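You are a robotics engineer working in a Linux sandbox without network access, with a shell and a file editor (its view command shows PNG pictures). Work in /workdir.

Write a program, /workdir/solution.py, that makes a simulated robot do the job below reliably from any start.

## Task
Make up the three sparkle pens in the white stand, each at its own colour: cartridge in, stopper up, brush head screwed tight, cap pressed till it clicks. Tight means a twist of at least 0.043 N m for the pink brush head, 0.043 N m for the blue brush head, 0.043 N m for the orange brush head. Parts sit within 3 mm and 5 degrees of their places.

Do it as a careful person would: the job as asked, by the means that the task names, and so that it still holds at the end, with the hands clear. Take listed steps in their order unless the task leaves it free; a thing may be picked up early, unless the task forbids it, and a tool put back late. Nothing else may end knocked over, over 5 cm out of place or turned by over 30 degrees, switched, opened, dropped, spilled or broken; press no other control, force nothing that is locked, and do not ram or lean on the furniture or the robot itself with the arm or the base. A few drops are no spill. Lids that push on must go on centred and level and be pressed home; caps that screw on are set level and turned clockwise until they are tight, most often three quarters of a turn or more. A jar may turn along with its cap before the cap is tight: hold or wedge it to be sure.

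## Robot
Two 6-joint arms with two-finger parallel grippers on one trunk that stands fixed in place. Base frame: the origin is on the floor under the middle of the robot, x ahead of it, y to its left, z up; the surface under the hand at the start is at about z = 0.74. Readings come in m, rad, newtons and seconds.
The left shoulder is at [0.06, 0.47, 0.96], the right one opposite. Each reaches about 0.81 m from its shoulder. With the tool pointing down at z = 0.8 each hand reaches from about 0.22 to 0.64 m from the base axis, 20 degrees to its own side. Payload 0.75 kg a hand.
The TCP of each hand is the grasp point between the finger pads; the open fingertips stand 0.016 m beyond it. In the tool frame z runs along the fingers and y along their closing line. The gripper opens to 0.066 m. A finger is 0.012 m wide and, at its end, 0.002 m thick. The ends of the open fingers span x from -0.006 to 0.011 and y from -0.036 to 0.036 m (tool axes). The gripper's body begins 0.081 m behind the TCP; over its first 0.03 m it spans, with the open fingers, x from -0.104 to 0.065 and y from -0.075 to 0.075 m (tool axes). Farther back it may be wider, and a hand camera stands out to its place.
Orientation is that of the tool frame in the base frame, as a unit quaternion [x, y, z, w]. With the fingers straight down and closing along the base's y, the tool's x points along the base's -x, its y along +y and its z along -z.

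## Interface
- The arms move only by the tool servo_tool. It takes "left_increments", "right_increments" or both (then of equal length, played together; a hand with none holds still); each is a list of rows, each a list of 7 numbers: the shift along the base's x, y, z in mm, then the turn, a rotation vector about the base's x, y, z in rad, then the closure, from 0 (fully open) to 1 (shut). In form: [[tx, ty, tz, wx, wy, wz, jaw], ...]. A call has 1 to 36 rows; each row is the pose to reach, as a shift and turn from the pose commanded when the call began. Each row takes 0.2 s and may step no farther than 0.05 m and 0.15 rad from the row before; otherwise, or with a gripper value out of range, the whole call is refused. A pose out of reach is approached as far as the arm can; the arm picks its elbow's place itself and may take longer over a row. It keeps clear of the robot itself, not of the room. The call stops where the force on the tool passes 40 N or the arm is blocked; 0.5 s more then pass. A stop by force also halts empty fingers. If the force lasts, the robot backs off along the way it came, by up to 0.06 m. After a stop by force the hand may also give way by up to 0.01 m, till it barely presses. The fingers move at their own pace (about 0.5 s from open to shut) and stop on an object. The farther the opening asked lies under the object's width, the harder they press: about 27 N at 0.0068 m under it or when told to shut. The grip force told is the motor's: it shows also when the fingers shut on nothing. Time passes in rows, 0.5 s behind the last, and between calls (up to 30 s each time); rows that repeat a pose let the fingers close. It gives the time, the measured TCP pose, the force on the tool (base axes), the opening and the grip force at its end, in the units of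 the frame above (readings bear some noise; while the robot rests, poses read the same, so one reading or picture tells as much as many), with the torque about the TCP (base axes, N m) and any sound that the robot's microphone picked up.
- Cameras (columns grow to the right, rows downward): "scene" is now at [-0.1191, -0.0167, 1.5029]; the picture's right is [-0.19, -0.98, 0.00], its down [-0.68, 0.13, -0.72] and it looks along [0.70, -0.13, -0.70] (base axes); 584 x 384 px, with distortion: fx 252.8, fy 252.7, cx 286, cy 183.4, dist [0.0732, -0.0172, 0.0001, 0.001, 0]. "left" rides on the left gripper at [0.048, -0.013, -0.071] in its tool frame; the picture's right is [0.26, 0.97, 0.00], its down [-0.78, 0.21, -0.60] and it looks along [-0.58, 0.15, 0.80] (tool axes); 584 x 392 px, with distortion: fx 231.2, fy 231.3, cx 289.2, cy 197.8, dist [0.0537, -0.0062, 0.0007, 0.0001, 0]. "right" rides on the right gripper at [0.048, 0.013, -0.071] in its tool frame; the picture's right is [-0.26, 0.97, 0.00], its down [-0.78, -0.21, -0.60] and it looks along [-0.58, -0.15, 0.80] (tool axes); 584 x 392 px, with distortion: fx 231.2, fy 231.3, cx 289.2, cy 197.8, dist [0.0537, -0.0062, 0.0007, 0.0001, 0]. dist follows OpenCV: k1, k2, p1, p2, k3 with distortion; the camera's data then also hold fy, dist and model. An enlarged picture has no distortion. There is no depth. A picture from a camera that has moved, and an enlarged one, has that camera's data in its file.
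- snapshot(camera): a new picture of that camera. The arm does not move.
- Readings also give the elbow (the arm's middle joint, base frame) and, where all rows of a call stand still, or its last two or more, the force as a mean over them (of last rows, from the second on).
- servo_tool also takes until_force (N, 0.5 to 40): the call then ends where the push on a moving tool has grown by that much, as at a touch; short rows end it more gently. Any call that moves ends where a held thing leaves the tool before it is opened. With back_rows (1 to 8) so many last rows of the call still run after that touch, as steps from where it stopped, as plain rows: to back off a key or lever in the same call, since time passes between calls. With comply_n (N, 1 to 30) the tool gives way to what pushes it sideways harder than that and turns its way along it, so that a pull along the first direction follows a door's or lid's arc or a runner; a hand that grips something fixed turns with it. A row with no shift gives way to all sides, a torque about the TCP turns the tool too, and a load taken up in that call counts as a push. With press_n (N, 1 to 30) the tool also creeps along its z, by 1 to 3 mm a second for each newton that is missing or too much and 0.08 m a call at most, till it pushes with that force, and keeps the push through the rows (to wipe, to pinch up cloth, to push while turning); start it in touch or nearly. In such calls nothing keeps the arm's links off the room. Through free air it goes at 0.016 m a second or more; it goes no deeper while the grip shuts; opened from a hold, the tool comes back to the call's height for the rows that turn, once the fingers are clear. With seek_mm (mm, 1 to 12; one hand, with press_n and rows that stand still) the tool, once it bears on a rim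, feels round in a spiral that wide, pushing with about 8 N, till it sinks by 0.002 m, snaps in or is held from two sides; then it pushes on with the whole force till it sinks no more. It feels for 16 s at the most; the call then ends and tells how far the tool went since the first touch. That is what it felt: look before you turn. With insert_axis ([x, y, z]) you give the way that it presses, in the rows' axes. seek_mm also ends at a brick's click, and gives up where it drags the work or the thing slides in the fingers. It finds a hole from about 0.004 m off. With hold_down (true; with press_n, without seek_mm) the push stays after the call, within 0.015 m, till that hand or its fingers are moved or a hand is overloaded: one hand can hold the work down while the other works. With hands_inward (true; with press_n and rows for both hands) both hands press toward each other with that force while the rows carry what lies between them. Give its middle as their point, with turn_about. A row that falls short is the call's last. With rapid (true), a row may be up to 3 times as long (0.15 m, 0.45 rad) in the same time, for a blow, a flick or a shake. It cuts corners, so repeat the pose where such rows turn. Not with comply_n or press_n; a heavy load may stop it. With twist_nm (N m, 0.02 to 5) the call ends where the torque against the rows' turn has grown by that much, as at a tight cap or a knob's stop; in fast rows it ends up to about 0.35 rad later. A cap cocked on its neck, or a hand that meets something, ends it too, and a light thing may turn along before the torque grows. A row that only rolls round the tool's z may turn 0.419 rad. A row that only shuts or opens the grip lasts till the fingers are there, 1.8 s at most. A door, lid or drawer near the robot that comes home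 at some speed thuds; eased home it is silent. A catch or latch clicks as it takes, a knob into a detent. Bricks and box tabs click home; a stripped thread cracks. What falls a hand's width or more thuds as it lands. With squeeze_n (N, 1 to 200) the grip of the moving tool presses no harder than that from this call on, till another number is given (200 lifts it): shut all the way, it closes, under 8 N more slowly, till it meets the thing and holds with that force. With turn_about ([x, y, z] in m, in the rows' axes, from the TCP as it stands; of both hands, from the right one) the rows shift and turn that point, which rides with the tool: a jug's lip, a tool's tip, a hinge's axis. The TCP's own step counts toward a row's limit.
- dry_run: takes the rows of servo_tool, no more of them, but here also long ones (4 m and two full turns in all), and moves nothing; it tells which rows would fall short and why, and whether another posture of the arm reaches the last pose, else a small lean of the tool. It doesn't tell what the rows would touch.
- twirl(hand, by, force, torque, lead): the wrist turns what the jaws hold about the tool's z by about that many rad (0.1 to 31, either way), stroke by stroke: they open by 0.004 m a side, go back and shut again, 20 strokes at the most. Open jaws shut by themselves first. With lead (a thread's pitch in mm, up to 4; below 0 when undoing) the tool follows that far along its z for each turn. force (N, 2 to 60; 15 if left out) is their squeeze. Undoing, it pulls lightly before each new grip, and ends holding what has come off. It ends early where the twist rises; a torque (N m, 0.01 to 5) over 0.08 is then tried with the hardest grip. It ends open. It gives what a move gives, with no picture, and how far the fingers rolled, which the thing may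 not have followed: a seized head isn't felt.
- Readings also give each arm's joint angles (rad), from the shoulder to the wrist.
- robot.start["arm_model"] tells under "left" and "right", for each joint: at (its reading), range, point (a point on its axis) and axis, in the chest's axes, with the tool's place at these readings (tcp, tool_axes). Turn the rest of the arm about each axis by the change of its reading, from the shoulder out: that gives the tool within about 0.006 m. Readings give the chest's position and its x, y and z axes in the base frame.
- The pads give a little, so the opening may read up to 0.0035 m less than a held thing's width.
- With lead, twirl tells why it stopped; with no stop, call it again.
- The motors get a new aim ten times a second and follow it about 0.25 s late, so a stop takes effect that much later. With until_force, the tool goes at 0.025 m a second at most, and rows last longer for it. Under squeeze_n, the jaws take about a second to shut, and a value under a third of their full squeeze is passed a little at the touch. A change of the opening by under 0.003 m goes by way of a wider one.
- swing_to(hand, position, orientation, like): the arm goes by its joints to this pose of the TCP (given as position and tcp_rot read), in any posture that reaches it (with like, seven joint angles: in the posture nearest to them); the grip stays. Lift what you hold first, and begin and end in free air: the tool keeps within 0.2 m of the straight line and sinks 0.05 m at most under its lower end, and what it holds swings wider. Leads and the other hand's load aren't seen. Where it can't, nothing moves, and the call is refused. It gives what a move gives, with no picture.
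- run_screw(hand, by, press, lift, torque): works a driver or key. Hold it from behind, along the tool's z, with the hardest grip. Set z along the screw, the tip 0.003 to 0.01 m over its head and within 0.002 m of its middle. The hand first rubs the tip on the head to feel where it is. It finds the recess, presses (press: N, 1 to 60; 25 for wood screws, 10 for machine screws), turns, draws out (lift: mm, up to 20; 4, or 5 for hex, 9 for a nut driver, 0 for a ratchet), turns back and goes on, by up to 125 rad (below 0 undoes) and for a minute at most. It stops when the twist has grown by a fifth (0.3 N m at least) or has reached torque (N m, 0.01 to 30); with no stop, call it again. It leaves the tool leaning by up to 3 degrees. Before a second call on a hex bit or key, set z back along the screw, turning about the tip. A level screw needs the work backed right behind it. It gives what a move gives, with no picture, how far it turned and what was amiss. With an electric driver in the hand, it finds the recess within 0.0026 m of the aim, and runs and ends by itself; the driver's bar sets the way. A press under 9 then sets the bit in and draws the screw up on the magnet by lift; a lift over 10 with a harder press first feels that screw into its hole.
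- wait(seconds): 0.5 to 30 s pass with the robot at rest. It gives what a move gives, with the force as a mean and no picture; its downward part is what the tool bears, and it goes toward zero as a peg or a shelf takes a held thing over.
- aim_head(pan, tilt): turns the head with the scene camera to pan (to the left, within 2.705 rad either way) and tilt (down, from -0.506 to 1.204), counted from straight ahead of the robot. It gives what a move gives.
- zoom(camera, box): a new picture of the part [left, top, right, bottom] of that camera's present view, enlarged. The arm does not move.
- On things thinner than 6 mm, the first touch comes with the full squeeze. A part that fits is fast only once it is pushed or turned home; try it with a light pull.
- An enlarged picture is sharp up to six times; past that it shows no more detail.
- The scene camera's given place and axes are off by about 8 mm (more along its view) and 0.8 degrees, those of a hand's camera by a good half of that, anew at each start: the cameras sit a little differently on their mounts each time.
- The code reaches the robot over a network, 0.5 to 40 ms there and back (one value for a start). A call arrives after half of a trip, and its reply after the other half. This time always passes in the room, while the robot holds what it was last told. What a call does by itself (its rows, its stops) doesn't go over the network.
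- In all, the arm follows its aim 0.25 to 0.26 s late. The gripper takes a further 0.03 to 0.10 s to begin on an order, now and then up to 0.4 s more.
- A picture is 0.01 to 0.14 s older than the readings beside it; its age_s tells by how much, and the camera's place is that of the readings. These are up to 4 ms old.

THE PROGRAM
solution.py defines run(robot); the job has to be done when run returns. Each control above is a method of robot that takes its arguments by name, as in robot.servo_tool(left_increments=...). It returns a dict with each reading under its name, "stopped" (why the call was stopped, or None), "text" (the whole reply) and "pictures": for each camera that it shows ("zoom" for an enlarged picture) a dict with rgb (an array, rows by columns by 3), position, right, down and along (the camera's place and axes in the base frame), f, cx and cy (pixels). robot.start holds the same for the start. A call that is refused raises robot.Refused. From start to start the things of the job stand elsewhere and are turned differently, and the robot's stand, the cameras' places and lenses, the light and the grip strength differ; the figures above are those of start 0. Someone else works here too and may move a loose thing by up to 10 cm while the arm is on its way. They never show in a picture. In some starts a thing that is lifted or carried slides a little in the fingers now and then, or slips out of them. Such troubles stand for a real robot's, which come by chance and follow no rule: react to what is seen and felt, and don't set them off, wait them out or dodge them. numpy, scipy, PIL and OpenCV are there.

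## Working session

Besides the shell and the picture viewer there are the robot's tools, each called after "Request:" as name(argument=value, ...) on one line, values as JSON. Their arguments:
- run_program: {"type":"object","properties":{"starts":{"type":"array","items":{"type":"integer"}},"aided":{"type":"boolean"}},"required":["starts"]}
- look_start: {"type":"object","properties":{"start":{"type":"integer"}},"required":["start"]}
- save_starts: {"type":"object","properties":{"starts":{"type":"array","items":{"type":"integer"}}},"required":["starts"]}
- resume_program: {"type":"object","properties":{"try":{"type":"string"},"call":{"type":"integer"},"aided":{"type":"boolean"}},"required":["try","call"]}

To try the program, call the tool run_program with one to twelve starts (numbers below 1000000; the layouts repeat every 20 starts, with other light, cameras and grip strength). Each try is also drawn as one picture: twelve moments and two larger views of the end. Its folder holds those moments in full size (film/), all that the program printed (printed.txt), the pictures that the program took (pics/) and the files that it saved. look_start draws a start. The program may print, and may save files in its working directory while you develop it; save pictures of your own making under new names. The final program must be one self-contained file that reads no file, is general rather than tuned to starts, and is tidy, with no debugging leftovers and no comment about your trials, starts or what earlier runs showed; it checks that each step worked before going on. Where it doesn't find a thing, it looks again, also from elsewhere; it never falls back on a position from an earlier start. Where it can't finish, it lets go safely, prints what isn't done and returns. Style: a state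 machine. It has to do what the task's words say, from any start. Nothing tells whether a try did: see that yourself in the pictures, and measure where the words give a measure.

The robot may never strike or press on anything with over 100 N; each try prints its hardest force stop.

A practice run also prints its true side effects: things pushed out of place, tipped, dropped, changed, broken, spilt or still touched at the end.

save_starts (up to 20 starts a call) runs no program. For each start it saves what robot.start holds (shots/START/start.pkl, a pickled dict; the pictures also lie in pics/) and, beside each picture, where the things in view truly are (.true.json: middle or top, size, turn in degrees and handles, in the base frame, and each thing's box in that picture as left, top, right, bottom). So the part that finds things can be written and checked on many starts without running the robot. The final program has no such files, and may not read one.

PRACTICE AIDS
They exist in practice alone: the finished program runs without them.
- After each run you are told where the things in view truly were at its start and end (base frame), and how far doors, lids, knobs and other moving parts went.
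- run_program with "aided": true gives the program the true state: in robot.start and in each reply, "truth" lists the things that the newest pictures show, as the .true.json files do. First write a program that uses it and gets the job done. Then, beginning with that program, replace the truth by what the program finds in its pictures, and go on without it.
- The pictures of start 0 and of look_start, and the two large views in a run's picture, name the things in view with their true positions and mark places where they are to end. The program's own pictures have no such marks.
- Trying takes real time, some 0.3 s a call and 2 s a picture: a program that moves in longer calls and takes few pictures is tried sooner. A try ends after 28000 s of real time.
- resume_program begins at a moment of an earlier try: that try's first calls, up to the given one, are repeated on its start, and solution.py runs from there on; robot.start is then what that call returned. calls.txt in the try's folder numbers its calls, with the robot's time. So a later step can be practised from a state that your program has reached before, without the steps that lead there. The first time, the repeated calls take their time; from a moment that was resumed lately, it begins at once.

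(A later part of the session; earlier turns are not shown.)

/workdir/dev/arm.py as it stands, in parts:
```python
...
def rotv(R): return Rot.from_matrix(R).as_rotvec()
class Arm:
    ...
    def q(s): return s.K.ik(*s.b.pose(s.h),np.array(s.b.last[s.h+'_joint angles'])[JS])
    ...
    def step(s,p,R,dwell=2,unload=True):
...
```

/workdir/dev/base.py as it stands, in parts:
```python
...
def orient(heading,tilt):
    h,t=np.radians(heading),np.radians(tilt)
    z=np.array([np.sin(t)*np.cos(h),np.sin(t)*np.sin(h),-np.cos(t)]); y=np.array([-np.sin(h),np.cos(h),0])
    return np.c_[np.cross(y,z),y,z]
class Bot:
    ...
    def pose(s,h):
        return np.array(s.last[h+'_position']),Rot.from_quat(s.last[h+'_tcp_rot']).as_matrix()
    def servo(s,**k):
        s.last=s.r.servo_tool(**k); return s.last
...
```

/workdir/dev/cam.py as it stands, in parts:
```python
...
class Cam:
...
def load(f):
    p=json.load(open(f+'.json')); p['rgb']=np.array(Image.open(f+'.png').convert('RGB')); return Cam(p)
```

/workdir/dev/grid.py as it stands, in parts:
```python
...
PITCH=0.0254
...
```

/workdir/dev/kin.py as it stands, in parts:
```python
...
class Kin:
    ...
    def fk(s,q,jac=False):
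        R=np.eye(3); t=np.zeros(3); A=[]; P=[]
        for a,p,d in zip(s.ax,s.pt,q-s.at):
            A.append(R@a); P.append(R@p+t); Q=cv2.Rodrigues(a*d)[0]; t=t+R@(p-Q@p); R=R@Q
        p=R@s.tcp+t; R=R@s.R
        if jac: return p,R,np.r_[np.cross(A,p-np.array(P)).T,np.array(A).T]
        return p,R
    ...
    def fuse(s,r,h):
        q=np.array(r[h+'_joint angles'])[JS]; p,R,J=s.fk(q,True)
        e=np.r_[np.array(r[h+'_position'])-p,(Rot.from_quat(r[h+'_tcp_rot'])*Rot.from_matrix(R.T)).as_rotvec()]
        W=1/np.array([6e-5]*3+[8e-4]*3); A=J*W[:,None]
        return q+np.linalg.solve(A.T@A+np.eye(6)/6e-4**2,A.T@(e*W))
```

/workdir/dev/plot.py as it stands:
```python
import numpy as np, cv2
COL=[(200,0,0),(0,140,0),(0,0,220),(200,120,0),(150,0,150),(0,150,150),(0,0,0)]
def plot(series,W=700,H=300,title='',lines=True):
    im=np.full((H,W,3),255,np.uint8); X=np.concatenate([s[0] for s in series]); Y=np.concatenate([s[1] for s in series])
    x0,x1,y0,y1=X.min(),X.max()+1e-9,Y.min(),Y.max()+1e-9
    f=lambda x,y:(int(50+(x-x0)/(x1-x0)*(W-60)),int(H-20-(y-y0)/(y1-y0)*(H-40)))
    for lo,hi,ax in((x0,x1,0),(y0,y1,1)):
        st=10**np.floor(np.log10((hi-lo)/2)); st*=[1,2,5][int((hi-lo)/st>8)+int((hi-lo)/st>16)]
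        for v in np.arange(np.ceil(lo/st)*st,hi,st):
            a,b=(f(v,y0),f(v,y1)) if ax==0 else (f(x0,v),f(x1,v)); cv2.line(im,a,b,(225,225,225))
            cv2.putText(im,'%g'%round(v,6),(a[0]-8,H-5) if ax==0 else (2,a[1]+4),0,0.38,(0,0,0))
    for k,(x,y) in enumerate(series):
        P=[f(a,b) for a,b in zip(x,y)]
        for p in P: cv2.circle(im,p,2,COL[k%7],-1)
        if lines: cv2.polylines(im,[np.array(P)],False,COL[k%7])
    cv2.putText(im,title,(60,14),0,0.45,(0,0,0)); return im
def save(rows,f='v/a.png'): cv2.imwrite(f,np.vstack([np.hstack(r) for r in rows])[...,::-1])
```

View /workdir/v/a.png

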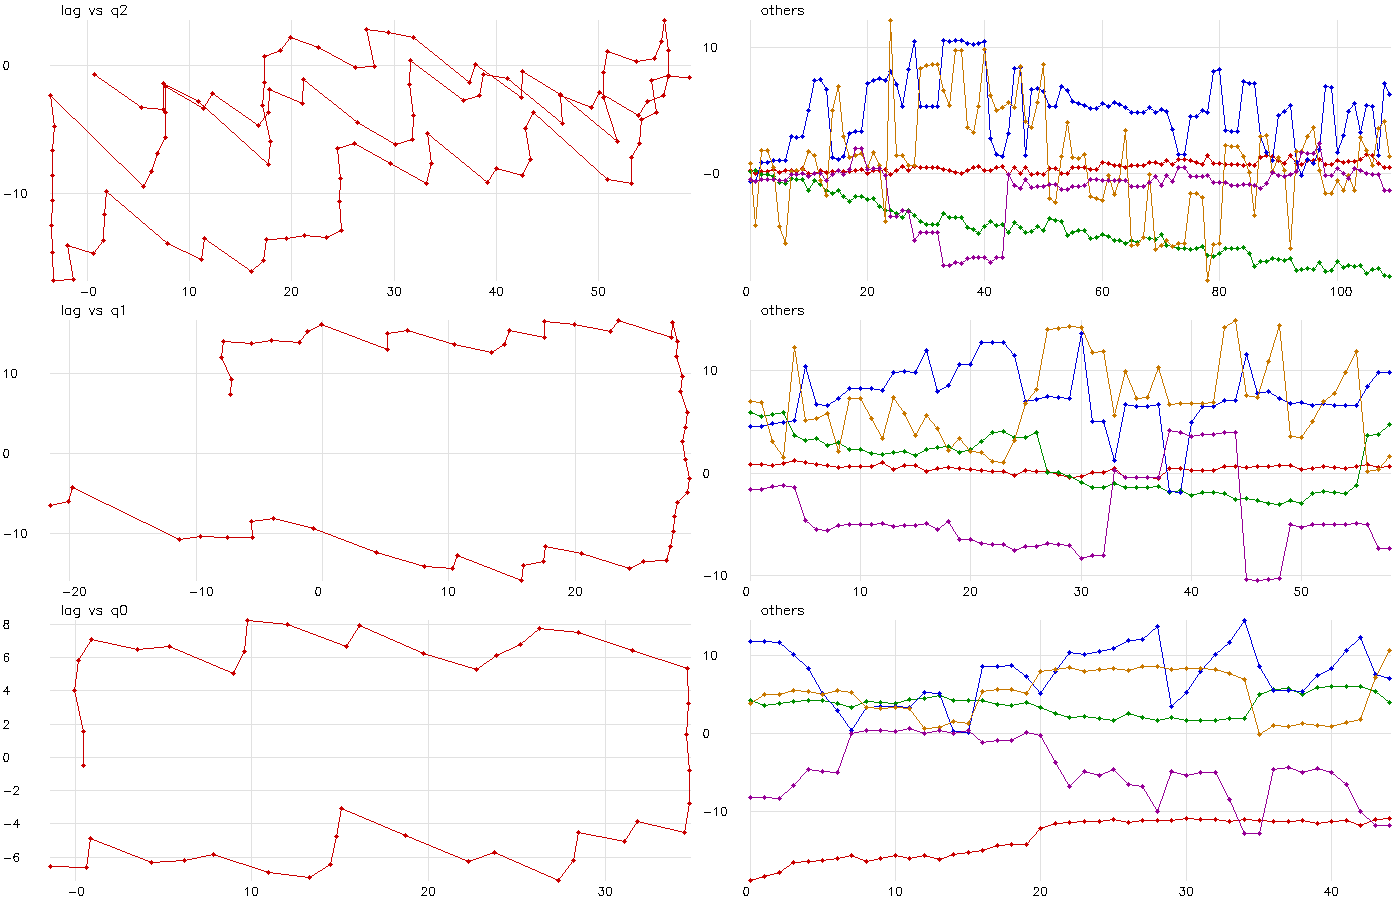

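```bash
cd /workdir; cat > dev/e5.py <<'E'
def run(robot):
    b=Bot(robot); LOG=[]; h='left'
    A=Arm(b,h); A.step(np.array([0.45,0.12,0.93]),orient(-45,25)); A.step(np.array([0.45,0.12,0.93]),orient(-45,25))
    q0=A.K.fuse(b.last,h); p0=b.pose(h)[0]
    def do(tag,rows,**k):
        b.servo(left_increments=[list(r)+[0]*(7-len(r)) for r in rows],**k)
        LOG.append((tag,(A.K.fuse(b.last,h)-q0)*1000,(b.pose(h)[0]-p0)*1000,b.last['clock']))
    for k in range(12): do('zero',[[0]])
    for k in range(20): do('tiny',[[0,0,0.02*(-1)**k]])
    for k in range(20): do('0.5',[[0,0,0.5*(-1)**k]])
    for k in range(20): do('step',[[0,0,25*(-1)**k]]*3)
    for k in range(20): do('ramp',[[0,0,25*(-1)**k*i/8] for i in range(1,9)])
    for k in range(30): do('down.5',[[0,0,-0.5]])
    for k in range(20): do('until',[[0,0,-0.5]],until_force=30)
    pickle.dump(LOG,open('log.pkl','wb'))
E
cat dev/base.py dev/kin.py dev/arm.py dev/e5.py > solution.py
```

```text
(no output)
```

Request:
run_program(starts=[2], aided=true)

```text
start 2: the program ran to its end; ended at 142 s after 144 calls; force stops 0; side effects: none; picture: runs/008_start2/film.png
truly, at the start (base frame, m): pink pen barrel middle [0.52, 0.23, 0.797], turned -90.0 degrees; pink ink cartridge middle [0.39, 0.175, 0.793], turned -90.0 degrees; blue pen barrel middle [0.52, 0.175, 0.797], turned -76.0 degrees; blue ink cartridge middle [0.39, 0.285, 0.793], turned -90.0 degrees; orange pen barrel middle [0.52, 0.285, 0.797], turned -110.0 degrees; orange ink cartridge middle [0.39, 0.23, 0.793], turned -90.0 degrees; pink brush head middle [0.49, -0.23, 0.776], turned -117.0 degrees; pink brush cap middle [0.293, -0.209, 0.77], turned 95.0 degrees; blue brush head middle [0.52, -0.135, 0.776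], turned -90.0 degrees; blue brush cap middle [0.382, -0.336, 0.77], turned -38.0 degrees; orange brush head middle [0.529, -0.172, 0.776], turned -13.0 degrees; orange brush cap middle [0.438, -0.138, 0.77], turned -19.0 degrees; black project board middle [0.45, 0.02, 0.756], turned -90.0 degrees; pen stand middle [0.49, 0.02, 0.767], turned -90.0 degrees
truly, at the end (base frame, m): pink pen barrel middle [0.52, 0.23, 0.797], turned -90.0 degrees; pink ink cartridge middle [0.39, 0.175, 0.793], turned -90.0 degrees; blue pen barrel middle [0.52, 0.175, 0.797], turned -76.0 degrees; blue ink cartridge middle [0.39, 0.285, 0.793], turned -90.0 degrees; orange pen barrel middle [0.52, 0.285, 0.797], turned -110.0 degrees; orange ink cartridge middle [0.39, 0.23, 0.793], turned -90.0 degrees; pink brush head middle [0.49, -0.23, 0.776], turned -117.0 degrees; pink brush cap middle [0.293, -0.209, 0.77], turned 95.0 degrees; blue brush head middle [0.52, -0.135, 0.776], turned -90.0 degrees; blue brush cap middle [0.382, -0.336, 0.77], turned -38.0 degrees; orange brush head middle [0.529, -0.172, 0.776], turned -13.0 degrees; orange brush cap middle [0.438, -0.138, 0.77], turned -19.0 degrees; pen stand middle [0.49, 0.02, 0.767], turned -90.0 degrees; black project board middle [0.45, 0.02, 0.756], turned -90.0 degrees; sparkle pen leaflet middle [0.752, -0.022, 0.873], turned -87.0 degrees; address label middle [0.576, 0.46, 0.815], turned -90.0 degrees
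```

```bash
cd /workdir; cat > t8.py <<'E'
import sys,pickle,glob; sys.path.insert(0,'dev')
from plot import *
L=pickle.load(open(sorted(glob.glob('runs/*'))[-1]+'/log.pkl','rb')); rows=[]
for tags in(('zero','tiny','0.5'),('step',),('ramp',),('down.5','until')):
    R=[r for r in L if r[0] in tags]
    if len(tags)==1: R=R[::2]+R[1::2]
    d=np.array([r[1] for r in R]); p=np.array([r[2] for r in R]); n=np.arange(len(R))
    if len(tags)==1:
        for a in(d,p): a[:10]-=a[:10].mean(0); a[10:]-=a[10:].mean(0)
    rows.append([plot([(n,d[:,k]) for k in range(6)],title=str(tags),H=240),plot([(n,p[:,k]) for k in range(3)],H=240)])
save(rows)
E
python3 t8.py
```

```text
(no output)
```

View /workdir/v/a.png

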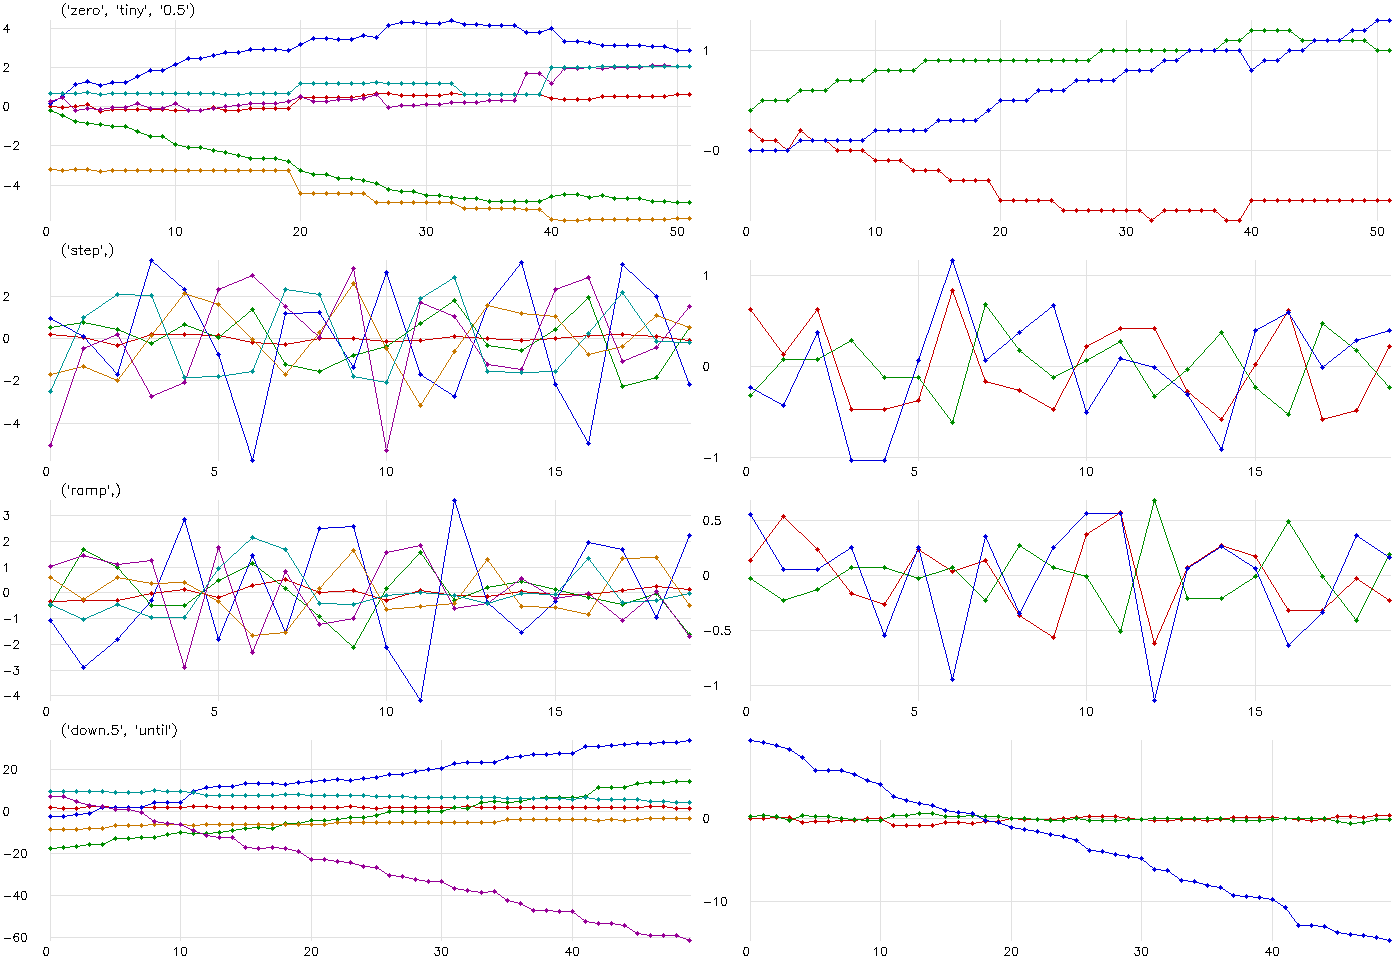

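```bash
cd /workdir; cat > dev/e5.py <<'E'
def run(robot):
    b=Bot(robot); LOG=[]; h='left'
    A=Arm(b,h); A.step(np.array([0.45,0.12,0.93]),orient(-45,25)); A.step(np.array([0.45,0.12,0.93]),orient(-45,25))
    q0=A.K.fuse(b.last,h); p0=b.pose(h)[0]
    def do(tag,rows,**k):
        b.servo(left_increments=[list(r)+[0]*(7-len(r)) for r in rows],**k)
        LOG.append((tag,(A.K.fuse(b.last,h)-q0)*1000,(b.pose(h)[0]-p0)*1000,b.last['clock']))
    for k in range(12): do('a',[[0,0,0,0,0,1e-4*(-1)**k]])
    for k in range(12): do('a',[[0,0,0,1e-3*(-1)**k,1e-3*(-1)**k,0]])
    for k in range(12): do('a',[[0,0,0,3e-3*(-1)**k,3e-3*(-1)**k,0]])
    for k in range(12): do('b',[[0,0,0.9*(-1)**k]])
    for k in range(12): do('b',[[0,0,1.5*(-1)**k]])
    for k in range(12): do('b',[[0,0,3*(-1)**k]])
    do('x',[[0,0,50]]); do('x',[[0,0,-20]])
    for k in range(20): do('c',[[0,0,-1]])
    for k in range(20): do('c',[[0,0,-2]])
    do('x',[[0,0,50]]); do('x',[[0,0,-20]])
    for k in range(20): do('d',[[0,0,-0.25*i] for i in range(1,5)])
    for k in range(20): do('d',[[0,0,-0.25*i] for i in range(1,9)])
    pickle.dump(LOG,open('log.pkl','wb'))
E
cat dev/base.py dev/kin.py dev/arm.py dev/e5.py > solution.py
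```

```text
(no output)
```

Request:
run_program(starts=[2], aided=true)

```text
start 2: the program ran to its end; ended at 156 s after 158 calls; force stops 0; side effects: none; picture: runs/009_start2/film.png
truly, at the start (base frame, m): pink pen barrel middle [0.52, 0.23, 0.797], turned -90.0 degrees; pink ink cartridge middle [0.39, 0.175, 0.793], turned -90.0 degrees; blue pen barrel middle [0.52, 0.175, 0.797], turned -76.0 degrees; blue ink cartridge middle [0.39, 0.285, 0.793], turned -90.0 degrees; orange pen barrel middle [0.52, 0.285, 0.797], turned -110.0 degrees; orange ink cartridge middle [0.39, 0.23, 0.793], turned -90.0 degrees; pink brush head middle [0.49, -0.23, 0.776], turned -117.0 degrees; pink brush cap middle [0.293, -0.209, 0.77], turned 95.0 degrees; blue brush head middle [0.52, -0.135, 0.776], turned -90.0 degrees; blue brush cap middle [0.382, -0.336, 0.77], turned -38.0 degrees; orange brush head middle [0.529, -0.172, 0.776], turned -13.0 degrees; orange brush cap middle [0.438, -0.138, 0.77], turned -19.0 degrees; black project board middle [0.45, 0.02, 0.756], turned -90.0 degrees; pen stand middle [0.49, 0.02, 0.767], turned -90.0 degrees
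truly, at the end (base frame, m): pink pen barrel middle [0.52, 0.23, 0.797], turned -90.0 degrees; pink ink cartridge middle [0.39, 0.175, 0.793], turned -90.0 degrees; blue pen barrel middle [0.52, 0.175, 0.797], turned -76.0 degrees; blue ink cartridge middle [0.39, 0.285, 0.793], turned -90.0 degrees; orange pen barrel middle [0.52, 0.285, 0.797], turned -110.0 degrees; orange ink cartridge middle [0.39, 0.23, 0.793], turned -90.0 degrees; pink brush head middle [0.49, -0.23, 0.776], turned -117.0 degrees; pink brush cap middle [0.293, -0.209, 0.77], turned 95.0 degrees; blue brush head middle [0.52, -0.135, 0.776], turned -90.0 degrees; blue brush cap middle [0.382, -0.336, 0.77], turned -38.0 degrees; orange brush head middle [0.529, -0.172, 0.776], turned -13.0 degrees; orange brush cap middle [0.438, -0.138, 0.77], turned -19.0 degrees; pen stand middle [0.49, 0.02, 0.767], turned -90.0 degrees; black project board middle [0.45, 0.02, 0.756], turned -90.0 degrees; sparkle pen leaflet middle [0.752, -0.022, 0.873], turned -87.0 degrees; address label middle [0.576, 0.46, 0.815], turned -90.0 degrees
```

```bash
cd /workdir; cat > t8.py <<'E'
import sys,pickle,glob; sys.path.insert(0,'dev')
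from plot import *
L=pickle.load(open(sorted(glob.glob('runs/*'))[-1]+'/log.pkl','rb')); rows=[]
for tags in 'abcd':
    R=[r for r in L if r[0] in tags]
    d=np.array([r[1] for r in R]); p=np.array([r[2] for r in R]); n=np.arange(len(R))
    if tags in 'cd':
        s=np.cumsum([1]*20+[2]*20)
        for a in(d,p):
            for k in range(a.shape[1]): a[:,k]-=np.polyval(np.polyfit(s,a[:,k],2),s)
    rows.append([plot([(n,d[:,k]) for k in range(6)],title=str(tags),H=240),plot([(n,p[:,k]) for k in range(3)],H=240)])
save(rows)
E
python3 t8.py
```

```text
(no output)
```

View /workdir/v/a.png

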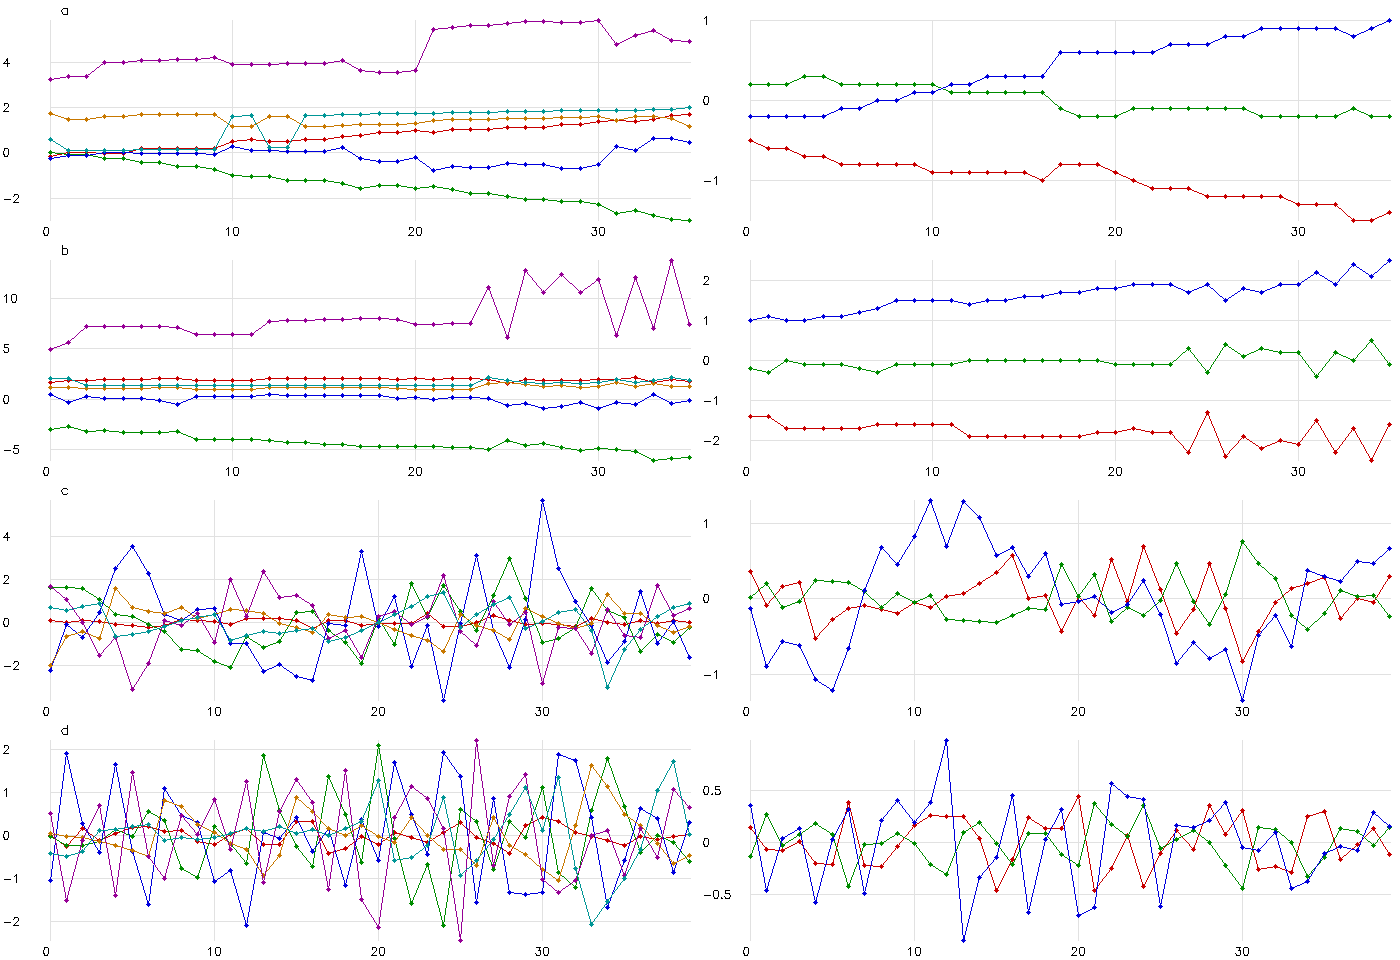

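```bash
cd /workdir; cat > dev/e5.py <<'E'
def run(robot):
    b=Bot(robot); LOG=[]; h='left'
    A=Arm(b,h); A.step(np.array([0.45,0.12,0.93]),orient(-45,25)); A.step(np.array([0.45,0.12,0.93]),orient(-45,25))
    q0=A.K.fuse(b.last,h); p0,R0=b.pose(h)
    def do(tag,rows,**k):
        b.servo(left_increments=[list(r)+[0]*(7-len(r)) for r in rows],**k)
        LOG.append((tag,rotv(b.pose(h)[1]@R0.T)*1000,(b.pose(h)[0]-p0)*1000,b.last['clock'],(A.K.fuse(b.last,h)-q0)*1000))
    for k in range(40): do('a',[[0,0,0,0,0,2e-3]])
    for k in range(40): do('b',[[0,0,0,1.414e-3,1.414e-3,0]])
    for k in range(30): do('c',[[0.7,-0.7,0,0,0,0]])
    for k in range(30): do('d',[[0,0,0,0,0,-0.02]])
    pickle.dump(LOG,open('log.pkl','wb'))
E
cat dev/base.py dev/kin.py dev/arm.py dev/e5.py > solution.py
```

```text
(no output)
```

Request:
run_program(starts=[2], aided=true)

```text
start 2: the program ran to its end; ended at 105 s after 142 calls; force stops 0; side effects: none; picture: runs/010_start2/film.png
truly, at the start (base frame, m): pink pen barrel middle [0.52, 0.23, 0.797], turned -90.0 degrees; pink ink cartridge middle [0.39, 0.175, 0.793], turned -90.0 degrees; blue pen barrel middle [0.52, 0.175, 0.797], turned -76.0 degrees; blue ink cartridge middle [0.39, 0.285, 0.793], turned -90.0 degrees; orange pen barrel middle [0.52, 0.285, 0.797], turned -110.0 degrees; orange ink cartridge middle [0.39, 0.23, 0.793], turned -90.0 degrees; pink brush head middle [0.49, -0.23, 0.776], turned -117.0 degrees; pink brush cap middle [0.293, -0.209, 0.77], turned 95.0 degrees; blue brush head middle [0.52, -0.135, 0.776], turned -90.0 degrees; blue brush cap middle [0.382, -0.336, 0.77], turned -38.0 degrees; orange brush head middle [0.529, -0.172, 0.776], turned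 -13.0 degrees; orange brush cap middle [0.438, -0.138, 0.77], turned -19.0 degrees; black project board middle [0.45, 0.02, 0.756], turned -90.0 degrees; pen stand middle [0.49, 0.02, 0.767], turned -90.0 degrees
truly, at the end (base frame, m): pink pen barrel middle [0.52, 0.23, 0.797], turned -90.0 degrees; pink ink cartridge middle [0.39, 0.175, 0.793], turned -90.0 degrees; blue pen barrel middle [0.52, 0.175, 0.797], turned -76.0 degrees; blue ink cartridge middle [0.39, 0.285, 0.793], turned -90.0 degrees; orange pen barrel middle [0.52, 0.285, 0.797], turned -110.0 degrees; orange ink cartridge middle [0.39, 0.23, 0.793], turned -90.0 degrees; pink brush head middle [0.49, -0.23, 0.776], turned -117.0 degrees; pink brush cap middle [0.293, -0.209, 0.77], turned 95.0 degrees; blue brush head middle [0.52, -0.135, 0.776], turned -90.0 degrees; blue brush cap middle [0.382, -0.336, 0.77], turned -38.0 degrees; orange brush head middle [0.529, -0.172, 0.776], turned -13.0 degrees; orange brush cap middle [0.438, -0.138, 0.77], turned -19.0 degrees; pen stand middle [0.49, 0.02, 0.767], turned -90.0 degrees; black project board middle [0.45, 0.02, 0.756], turned -90.0 degrees; sparkle pen leaflet middle [0.752, -0.022, 0.873], turned -87.0 degrees; address label middle [0.576, 0.46, 0.815], turned -90.0 degrees
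```

```bash
cd /workdir; cat > t8.py <<'E'
import sys,pickle,glob; sys.path.insert(0,'dev')
from plot import *
L=pickle.load(open(sorted(glob.glob('runs/*'))[-1]+'/log.pkl','rb')); rows=[]
for tags in 'abcd':
    R=[r for r in L if r[0] in tags]
    d=np.array([r[1] for r in R]); p=np.array([r[2] for r in R]); n=np.arange(len(R)); q=np.array([r[4] for r in R])
    for a in(d,p,q): a-=a[0].copy()
    if tags in 'cd':
        for a in(d,p,q):
            for k in range(a.shape[1]): a[:,k]-=np.polyval(np.polyfit(n[5:],a[5:,k],2),n)
    rows.append([plot([(n,d[:,k]) for k in range(3)],title=str(tags),H=220,W=480),plot([(n,p[:,k]) for k in range(3)],H=220,W=480),plot([(n,q[:,k]) for k in range(6)],H=220,W=480)])
save(rows)
E
python3 t8.py
```

```text
(no output)
```

View /workdir/v/a.png

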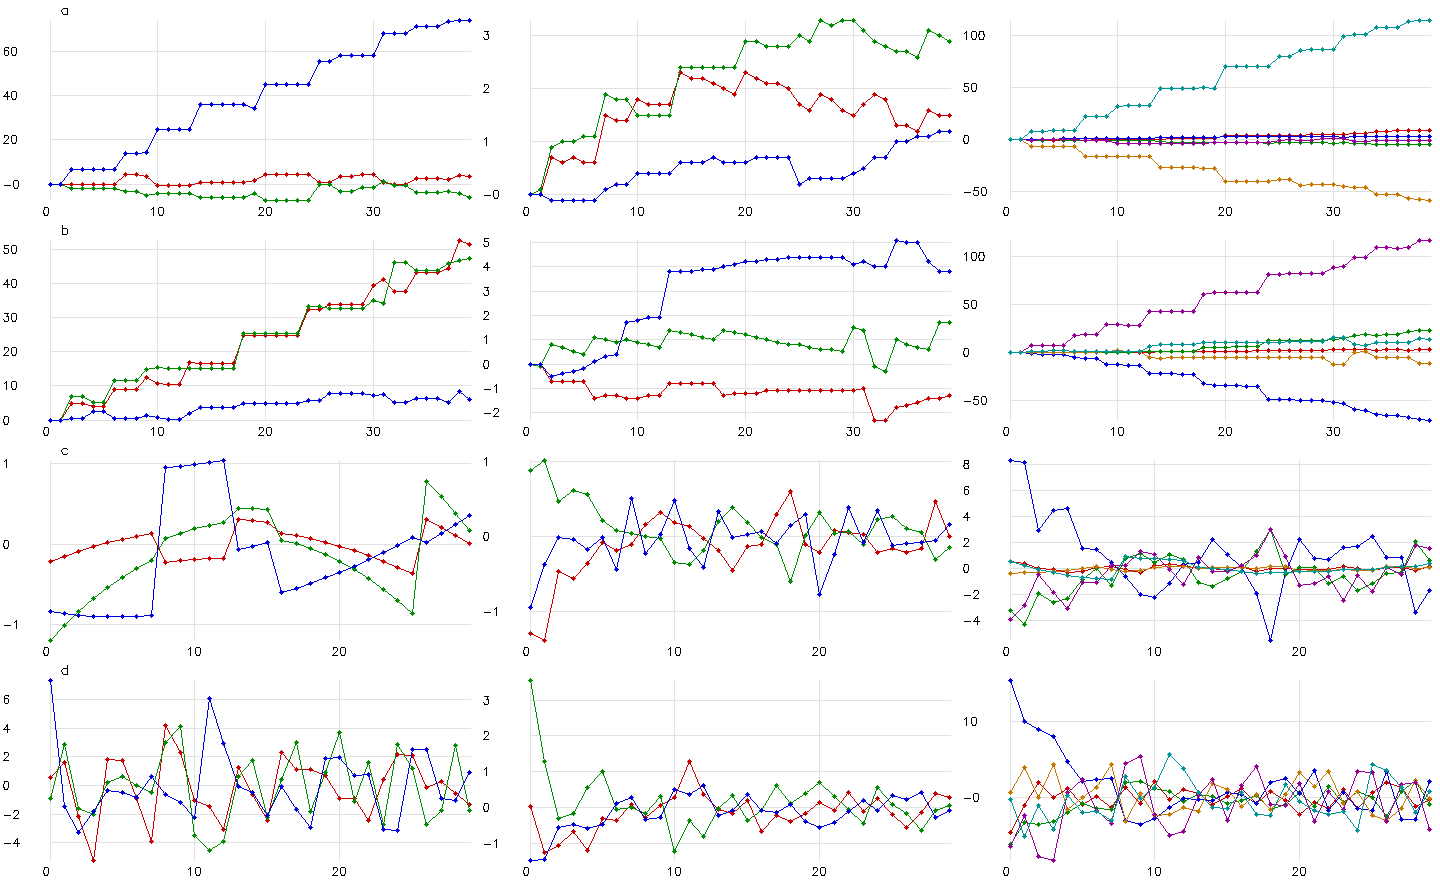

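```bash
cd /workdir; cat > t3.py <<'E'
import sys; sys.path.insert(0,'dev')
from grid import *
exec(open('dev/kin.py').read())
np.set_printoptions(suppress=True,precision=2,linewidth=200)
L=pickle.load(open('runs/004_start0/log.pkl','rb')); F=pickle.load(open('v/fit4.pkl','rb'))
for h in('left','right'):
    K=Kin(L['start']['arm_model'][h],np.array([0,0,.96])); D=[]
    for i,R,t,_ in F:
        rec=L['log'][i]
        if rec['tag']!=h: continue
        c=Cam(rec['pics'][h]); dt=t-c.t
        if abs(dt[0])>0.013 or abs(dt[1])>0.013: dt[:2]-=np.round((dt[:2]-([.008,.007] if h=='left' else [-.004,.003]))/PITCH)*PITCH
        q=K.fuse(rec,h); p,Rt,J=K.fk(q,True); ax=J[3:].T; v=J[:3].T
        pt=[];Rr=np.eye(3);tt=np.zeros(3)
        for a,pp,d in zip(K.ax,K.pt,q-K.at):
            pt.append(Rr@pp+tt); Q=cv2.Rodrigues(a*d)[0]; tt=tt+Rr@(pp-Q@pp); Rr=Rr@Q
        D.append((c,R,c.t+dt,ax,np.array(pt),Rt,p,q))
    def res(x,use):
        x=x*use; out=[]
        for c,R,t,ax,pt,Rt,p,q in D:
            cm=[(pt[1]+pt[2])/2,(pt[2]+pt[4])/2,(pt[4]+p)/2]; ms=[1.0,0.9,0.8]
            tau=np.array([sum(np.cross(cm[k]-pt[j],[0,0,-9.8*ms[k]])@ax[j] for k in range(3) if k>=[0,0,1,2,2,2][j]) for j in range(6)])
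            dq=x[:6]+x[12:18]*tau+x[18:24]*(q-K.at)
            Rc=c.R@Rot.from_rotvec(x[9:12]).as_matrix(); tc=c.t+Rt@x[6:9]+x[24:27]+x[27]*(pt[2]-pt[1])+x[28]*(pt[4]-pt[2])
            for j in range(5,-1,-1):
                Q=Rot.from_rotvec(ax[j]*dq[j]).as_matrix(); Rc=Q@Rc; tc=pt[j]+Q@(tc-pt[j])
            Q=Rot.from_rotvec([x[29],x[30],0]).as_matrix(); Rc=Q@Rc; tc=pt[0]+Q@(tc-pt[0])
            out.append(np.r_[(tc-t)*1000,np.degrees(Rot.from_matrix(Rc@R.T).as_rotvec())*3])
        return np.r_[np.ravel(out),x[:6]*1,x[6:9]*30,x[9:12]*10,x[12:24]*3,x[24:27]*20,x[27:]*5]
    for name,idx in dict(none=[],sag=range(12,18),scale=range(18,24),base=range(24,27),links=[27,28],tilt=[29,30],basetilt=[24,25,26,29,30],basescale=range(18,27)).items():
        use=np.zeros(31); use[:12]=1; use[list(idx)]=1
        r=least_squares(res,np.zeros(31),args=(use,)); e=r.fun[:6*len(D)].reshape(-1,6)
        print(h,name,'rms',np.sqrt((e**2).mean(0))/[1,1,1,3,3,3],'dq',np.degrees(r.x[:6]),'cam',r.x[6:9]*1000,np.degrees(r.x[9:12]),r.x[list(idx)]*1000)
E
python3 t3.py
```

```text
left none rms [0.87 0.88 0.53 0.17 0.16 0.11] dq [-1.13  0.29 -0.6   1.67  2.04 -1.08] cam [-3.48  5.95  0.38] [ 0.03 -0.78  1.28] []
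left sag rms [0.73 0.94 0.26 0.15 0.19 0.09] dq [-1.12  0.89 -2.44  1.67  2.05 -0.87] cam [-3.33  6.19  0.09] [ 0.06 -0.9   1.45] [-0.   -1.37  8.88 -6.27 -5.79 -3.58]
left scale rms [0.76 0.88 0.3  0.14 0.18 0.08] dq [-1.13  0.51 -0.59  1.67  2.06 -1.28] cam [-3.24  5.92 -0.05] [-0.02 -0.74  1.18] [ -1.22 -10.74  -4.74  -1.     0.11  -2.3 ]
left base rms [0.38 0.17 0.24 0.06 0.09 0.05] dq [-0.48 -0.12  0.07  1.84  1.8  -1.62] cam [-2.31  3.45  1.33] [-0.09  0.06  0.62] [7.42 2.89 1.55]
left links rms [0.72 0.92 0.22 0.17 0.16 0.14] dq [-1.12  0.15 -0.62  1.67  2.18  0.61] cam [-3.45  7.37 -0.38] [ 0.06 -1.78  2.64] [-5.64  4.53]
left tilt rms [0.73 0.86 0.47 0.11 0.14 0.11] dq [-1.05  0.22 -0.64  1.47  2.09 -1.62] cam [-3.37  5.29  0.29] [-0.09 -0.27  0.9 ] [-3.06  6.38]
left basetilt rms [0.37 0.14 0.21 0.05 0.09 0.04] dq [-0.5  -0.08  0.05  1.76  1.79 -2.12] cam [-2.35  3.1   1.47] [-0.14  0.38  0.25] [ 6.95  2.76  2.04 -1.25  1.88]
left basescale rms [0.36 0.17 0.23 0.06 0.09 0.05] dq [-0.48 -0.11  0.04  1.85  1.86 -2.  ] cam [-2.44  3.1   1.43] [-0.13  0.27  0.32] [ 0.83  0.47  1.36 -0.97  0.61 -0.23  7.45  3.05  1.71]
right none rms [0.4  0.34 0.49 0.05 0.05 0.03] dq [-0.15 -0.35  0.48  0.69 -0.62  5.91] cam [ 3.04 -0.05  1.37] [-0.69 -0.13 -0.05] []
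right sag rms [0.39 0.32 0.41 0.07 0.06 0.04] dq [-0.16 -0.61  0.72  0.69 -0.59  5.82] cam [2.91 0.1  1.49] [-0.68 -0.18  0.03] [-0.    0.54 -0.99  2.56 -2.53  0.72]
right scale rms [0.29 0.23 0.38 0.07 0.06 0.04] dq [-0.16 -0.45  0.59  0.7  -0.55  5.61] cam [2.71 0.45 1.94] [-0.71 -0.27  0.18] [ 3.75  1.82 -2.23 -2.01  0.04 -0.11]
right base rms [0.27 0.23 0.35 0.06 0.06 0.03] dq [-0.23 -0.04  0.16  0.69 -0.64  5.79] cam [2.69 0.25 2.18] [-0.66 -0.15  0.01] [-1.72 -1.34  1.5 ]
right links rms [0.34 0.34 0.35 0.06 0.06 0.03] dq [-0.17 -0.15  0.24  0.68 -0.63  5.45] cam [2.94 0.46 1.64] [-0.65 -0.41  0.32] [ 0.51 -4.84]
right tilt rms [0.38 0.33 0.48 0.07 0.06 0.03] dq [-0.16 -0.21  0.47  0.71 -0.64  6.01] cam [ 3.03 -0.15  1.4 ] [-0.65 -0.06 -0.13] [ 1.47 -2.26]
right basetilt rms [0.27 0.23 0.34 0.05 0.06 0.03] dq [-0.23 -0.06  0.15  0.66 -0.65  5.97] cam [2.76 0.09 2.28] [-0.69 -0.04 -0.14] [-1.94 -1.33  1.81 -0.12  1.37]
right basescale rms [0.25 0.22 0.34 0.06 0.06 0.03] dq [-0.24 -0.07  0.27  0.69 -0.63  5.8 ] cam [2.65 0.23 2.3 ] [-0.72 -0.1   0.  ] [ 0.89 -0.94 -0.91 -1.86  0.43 -0.05 -1.63 -1.01  1.8 ]
```

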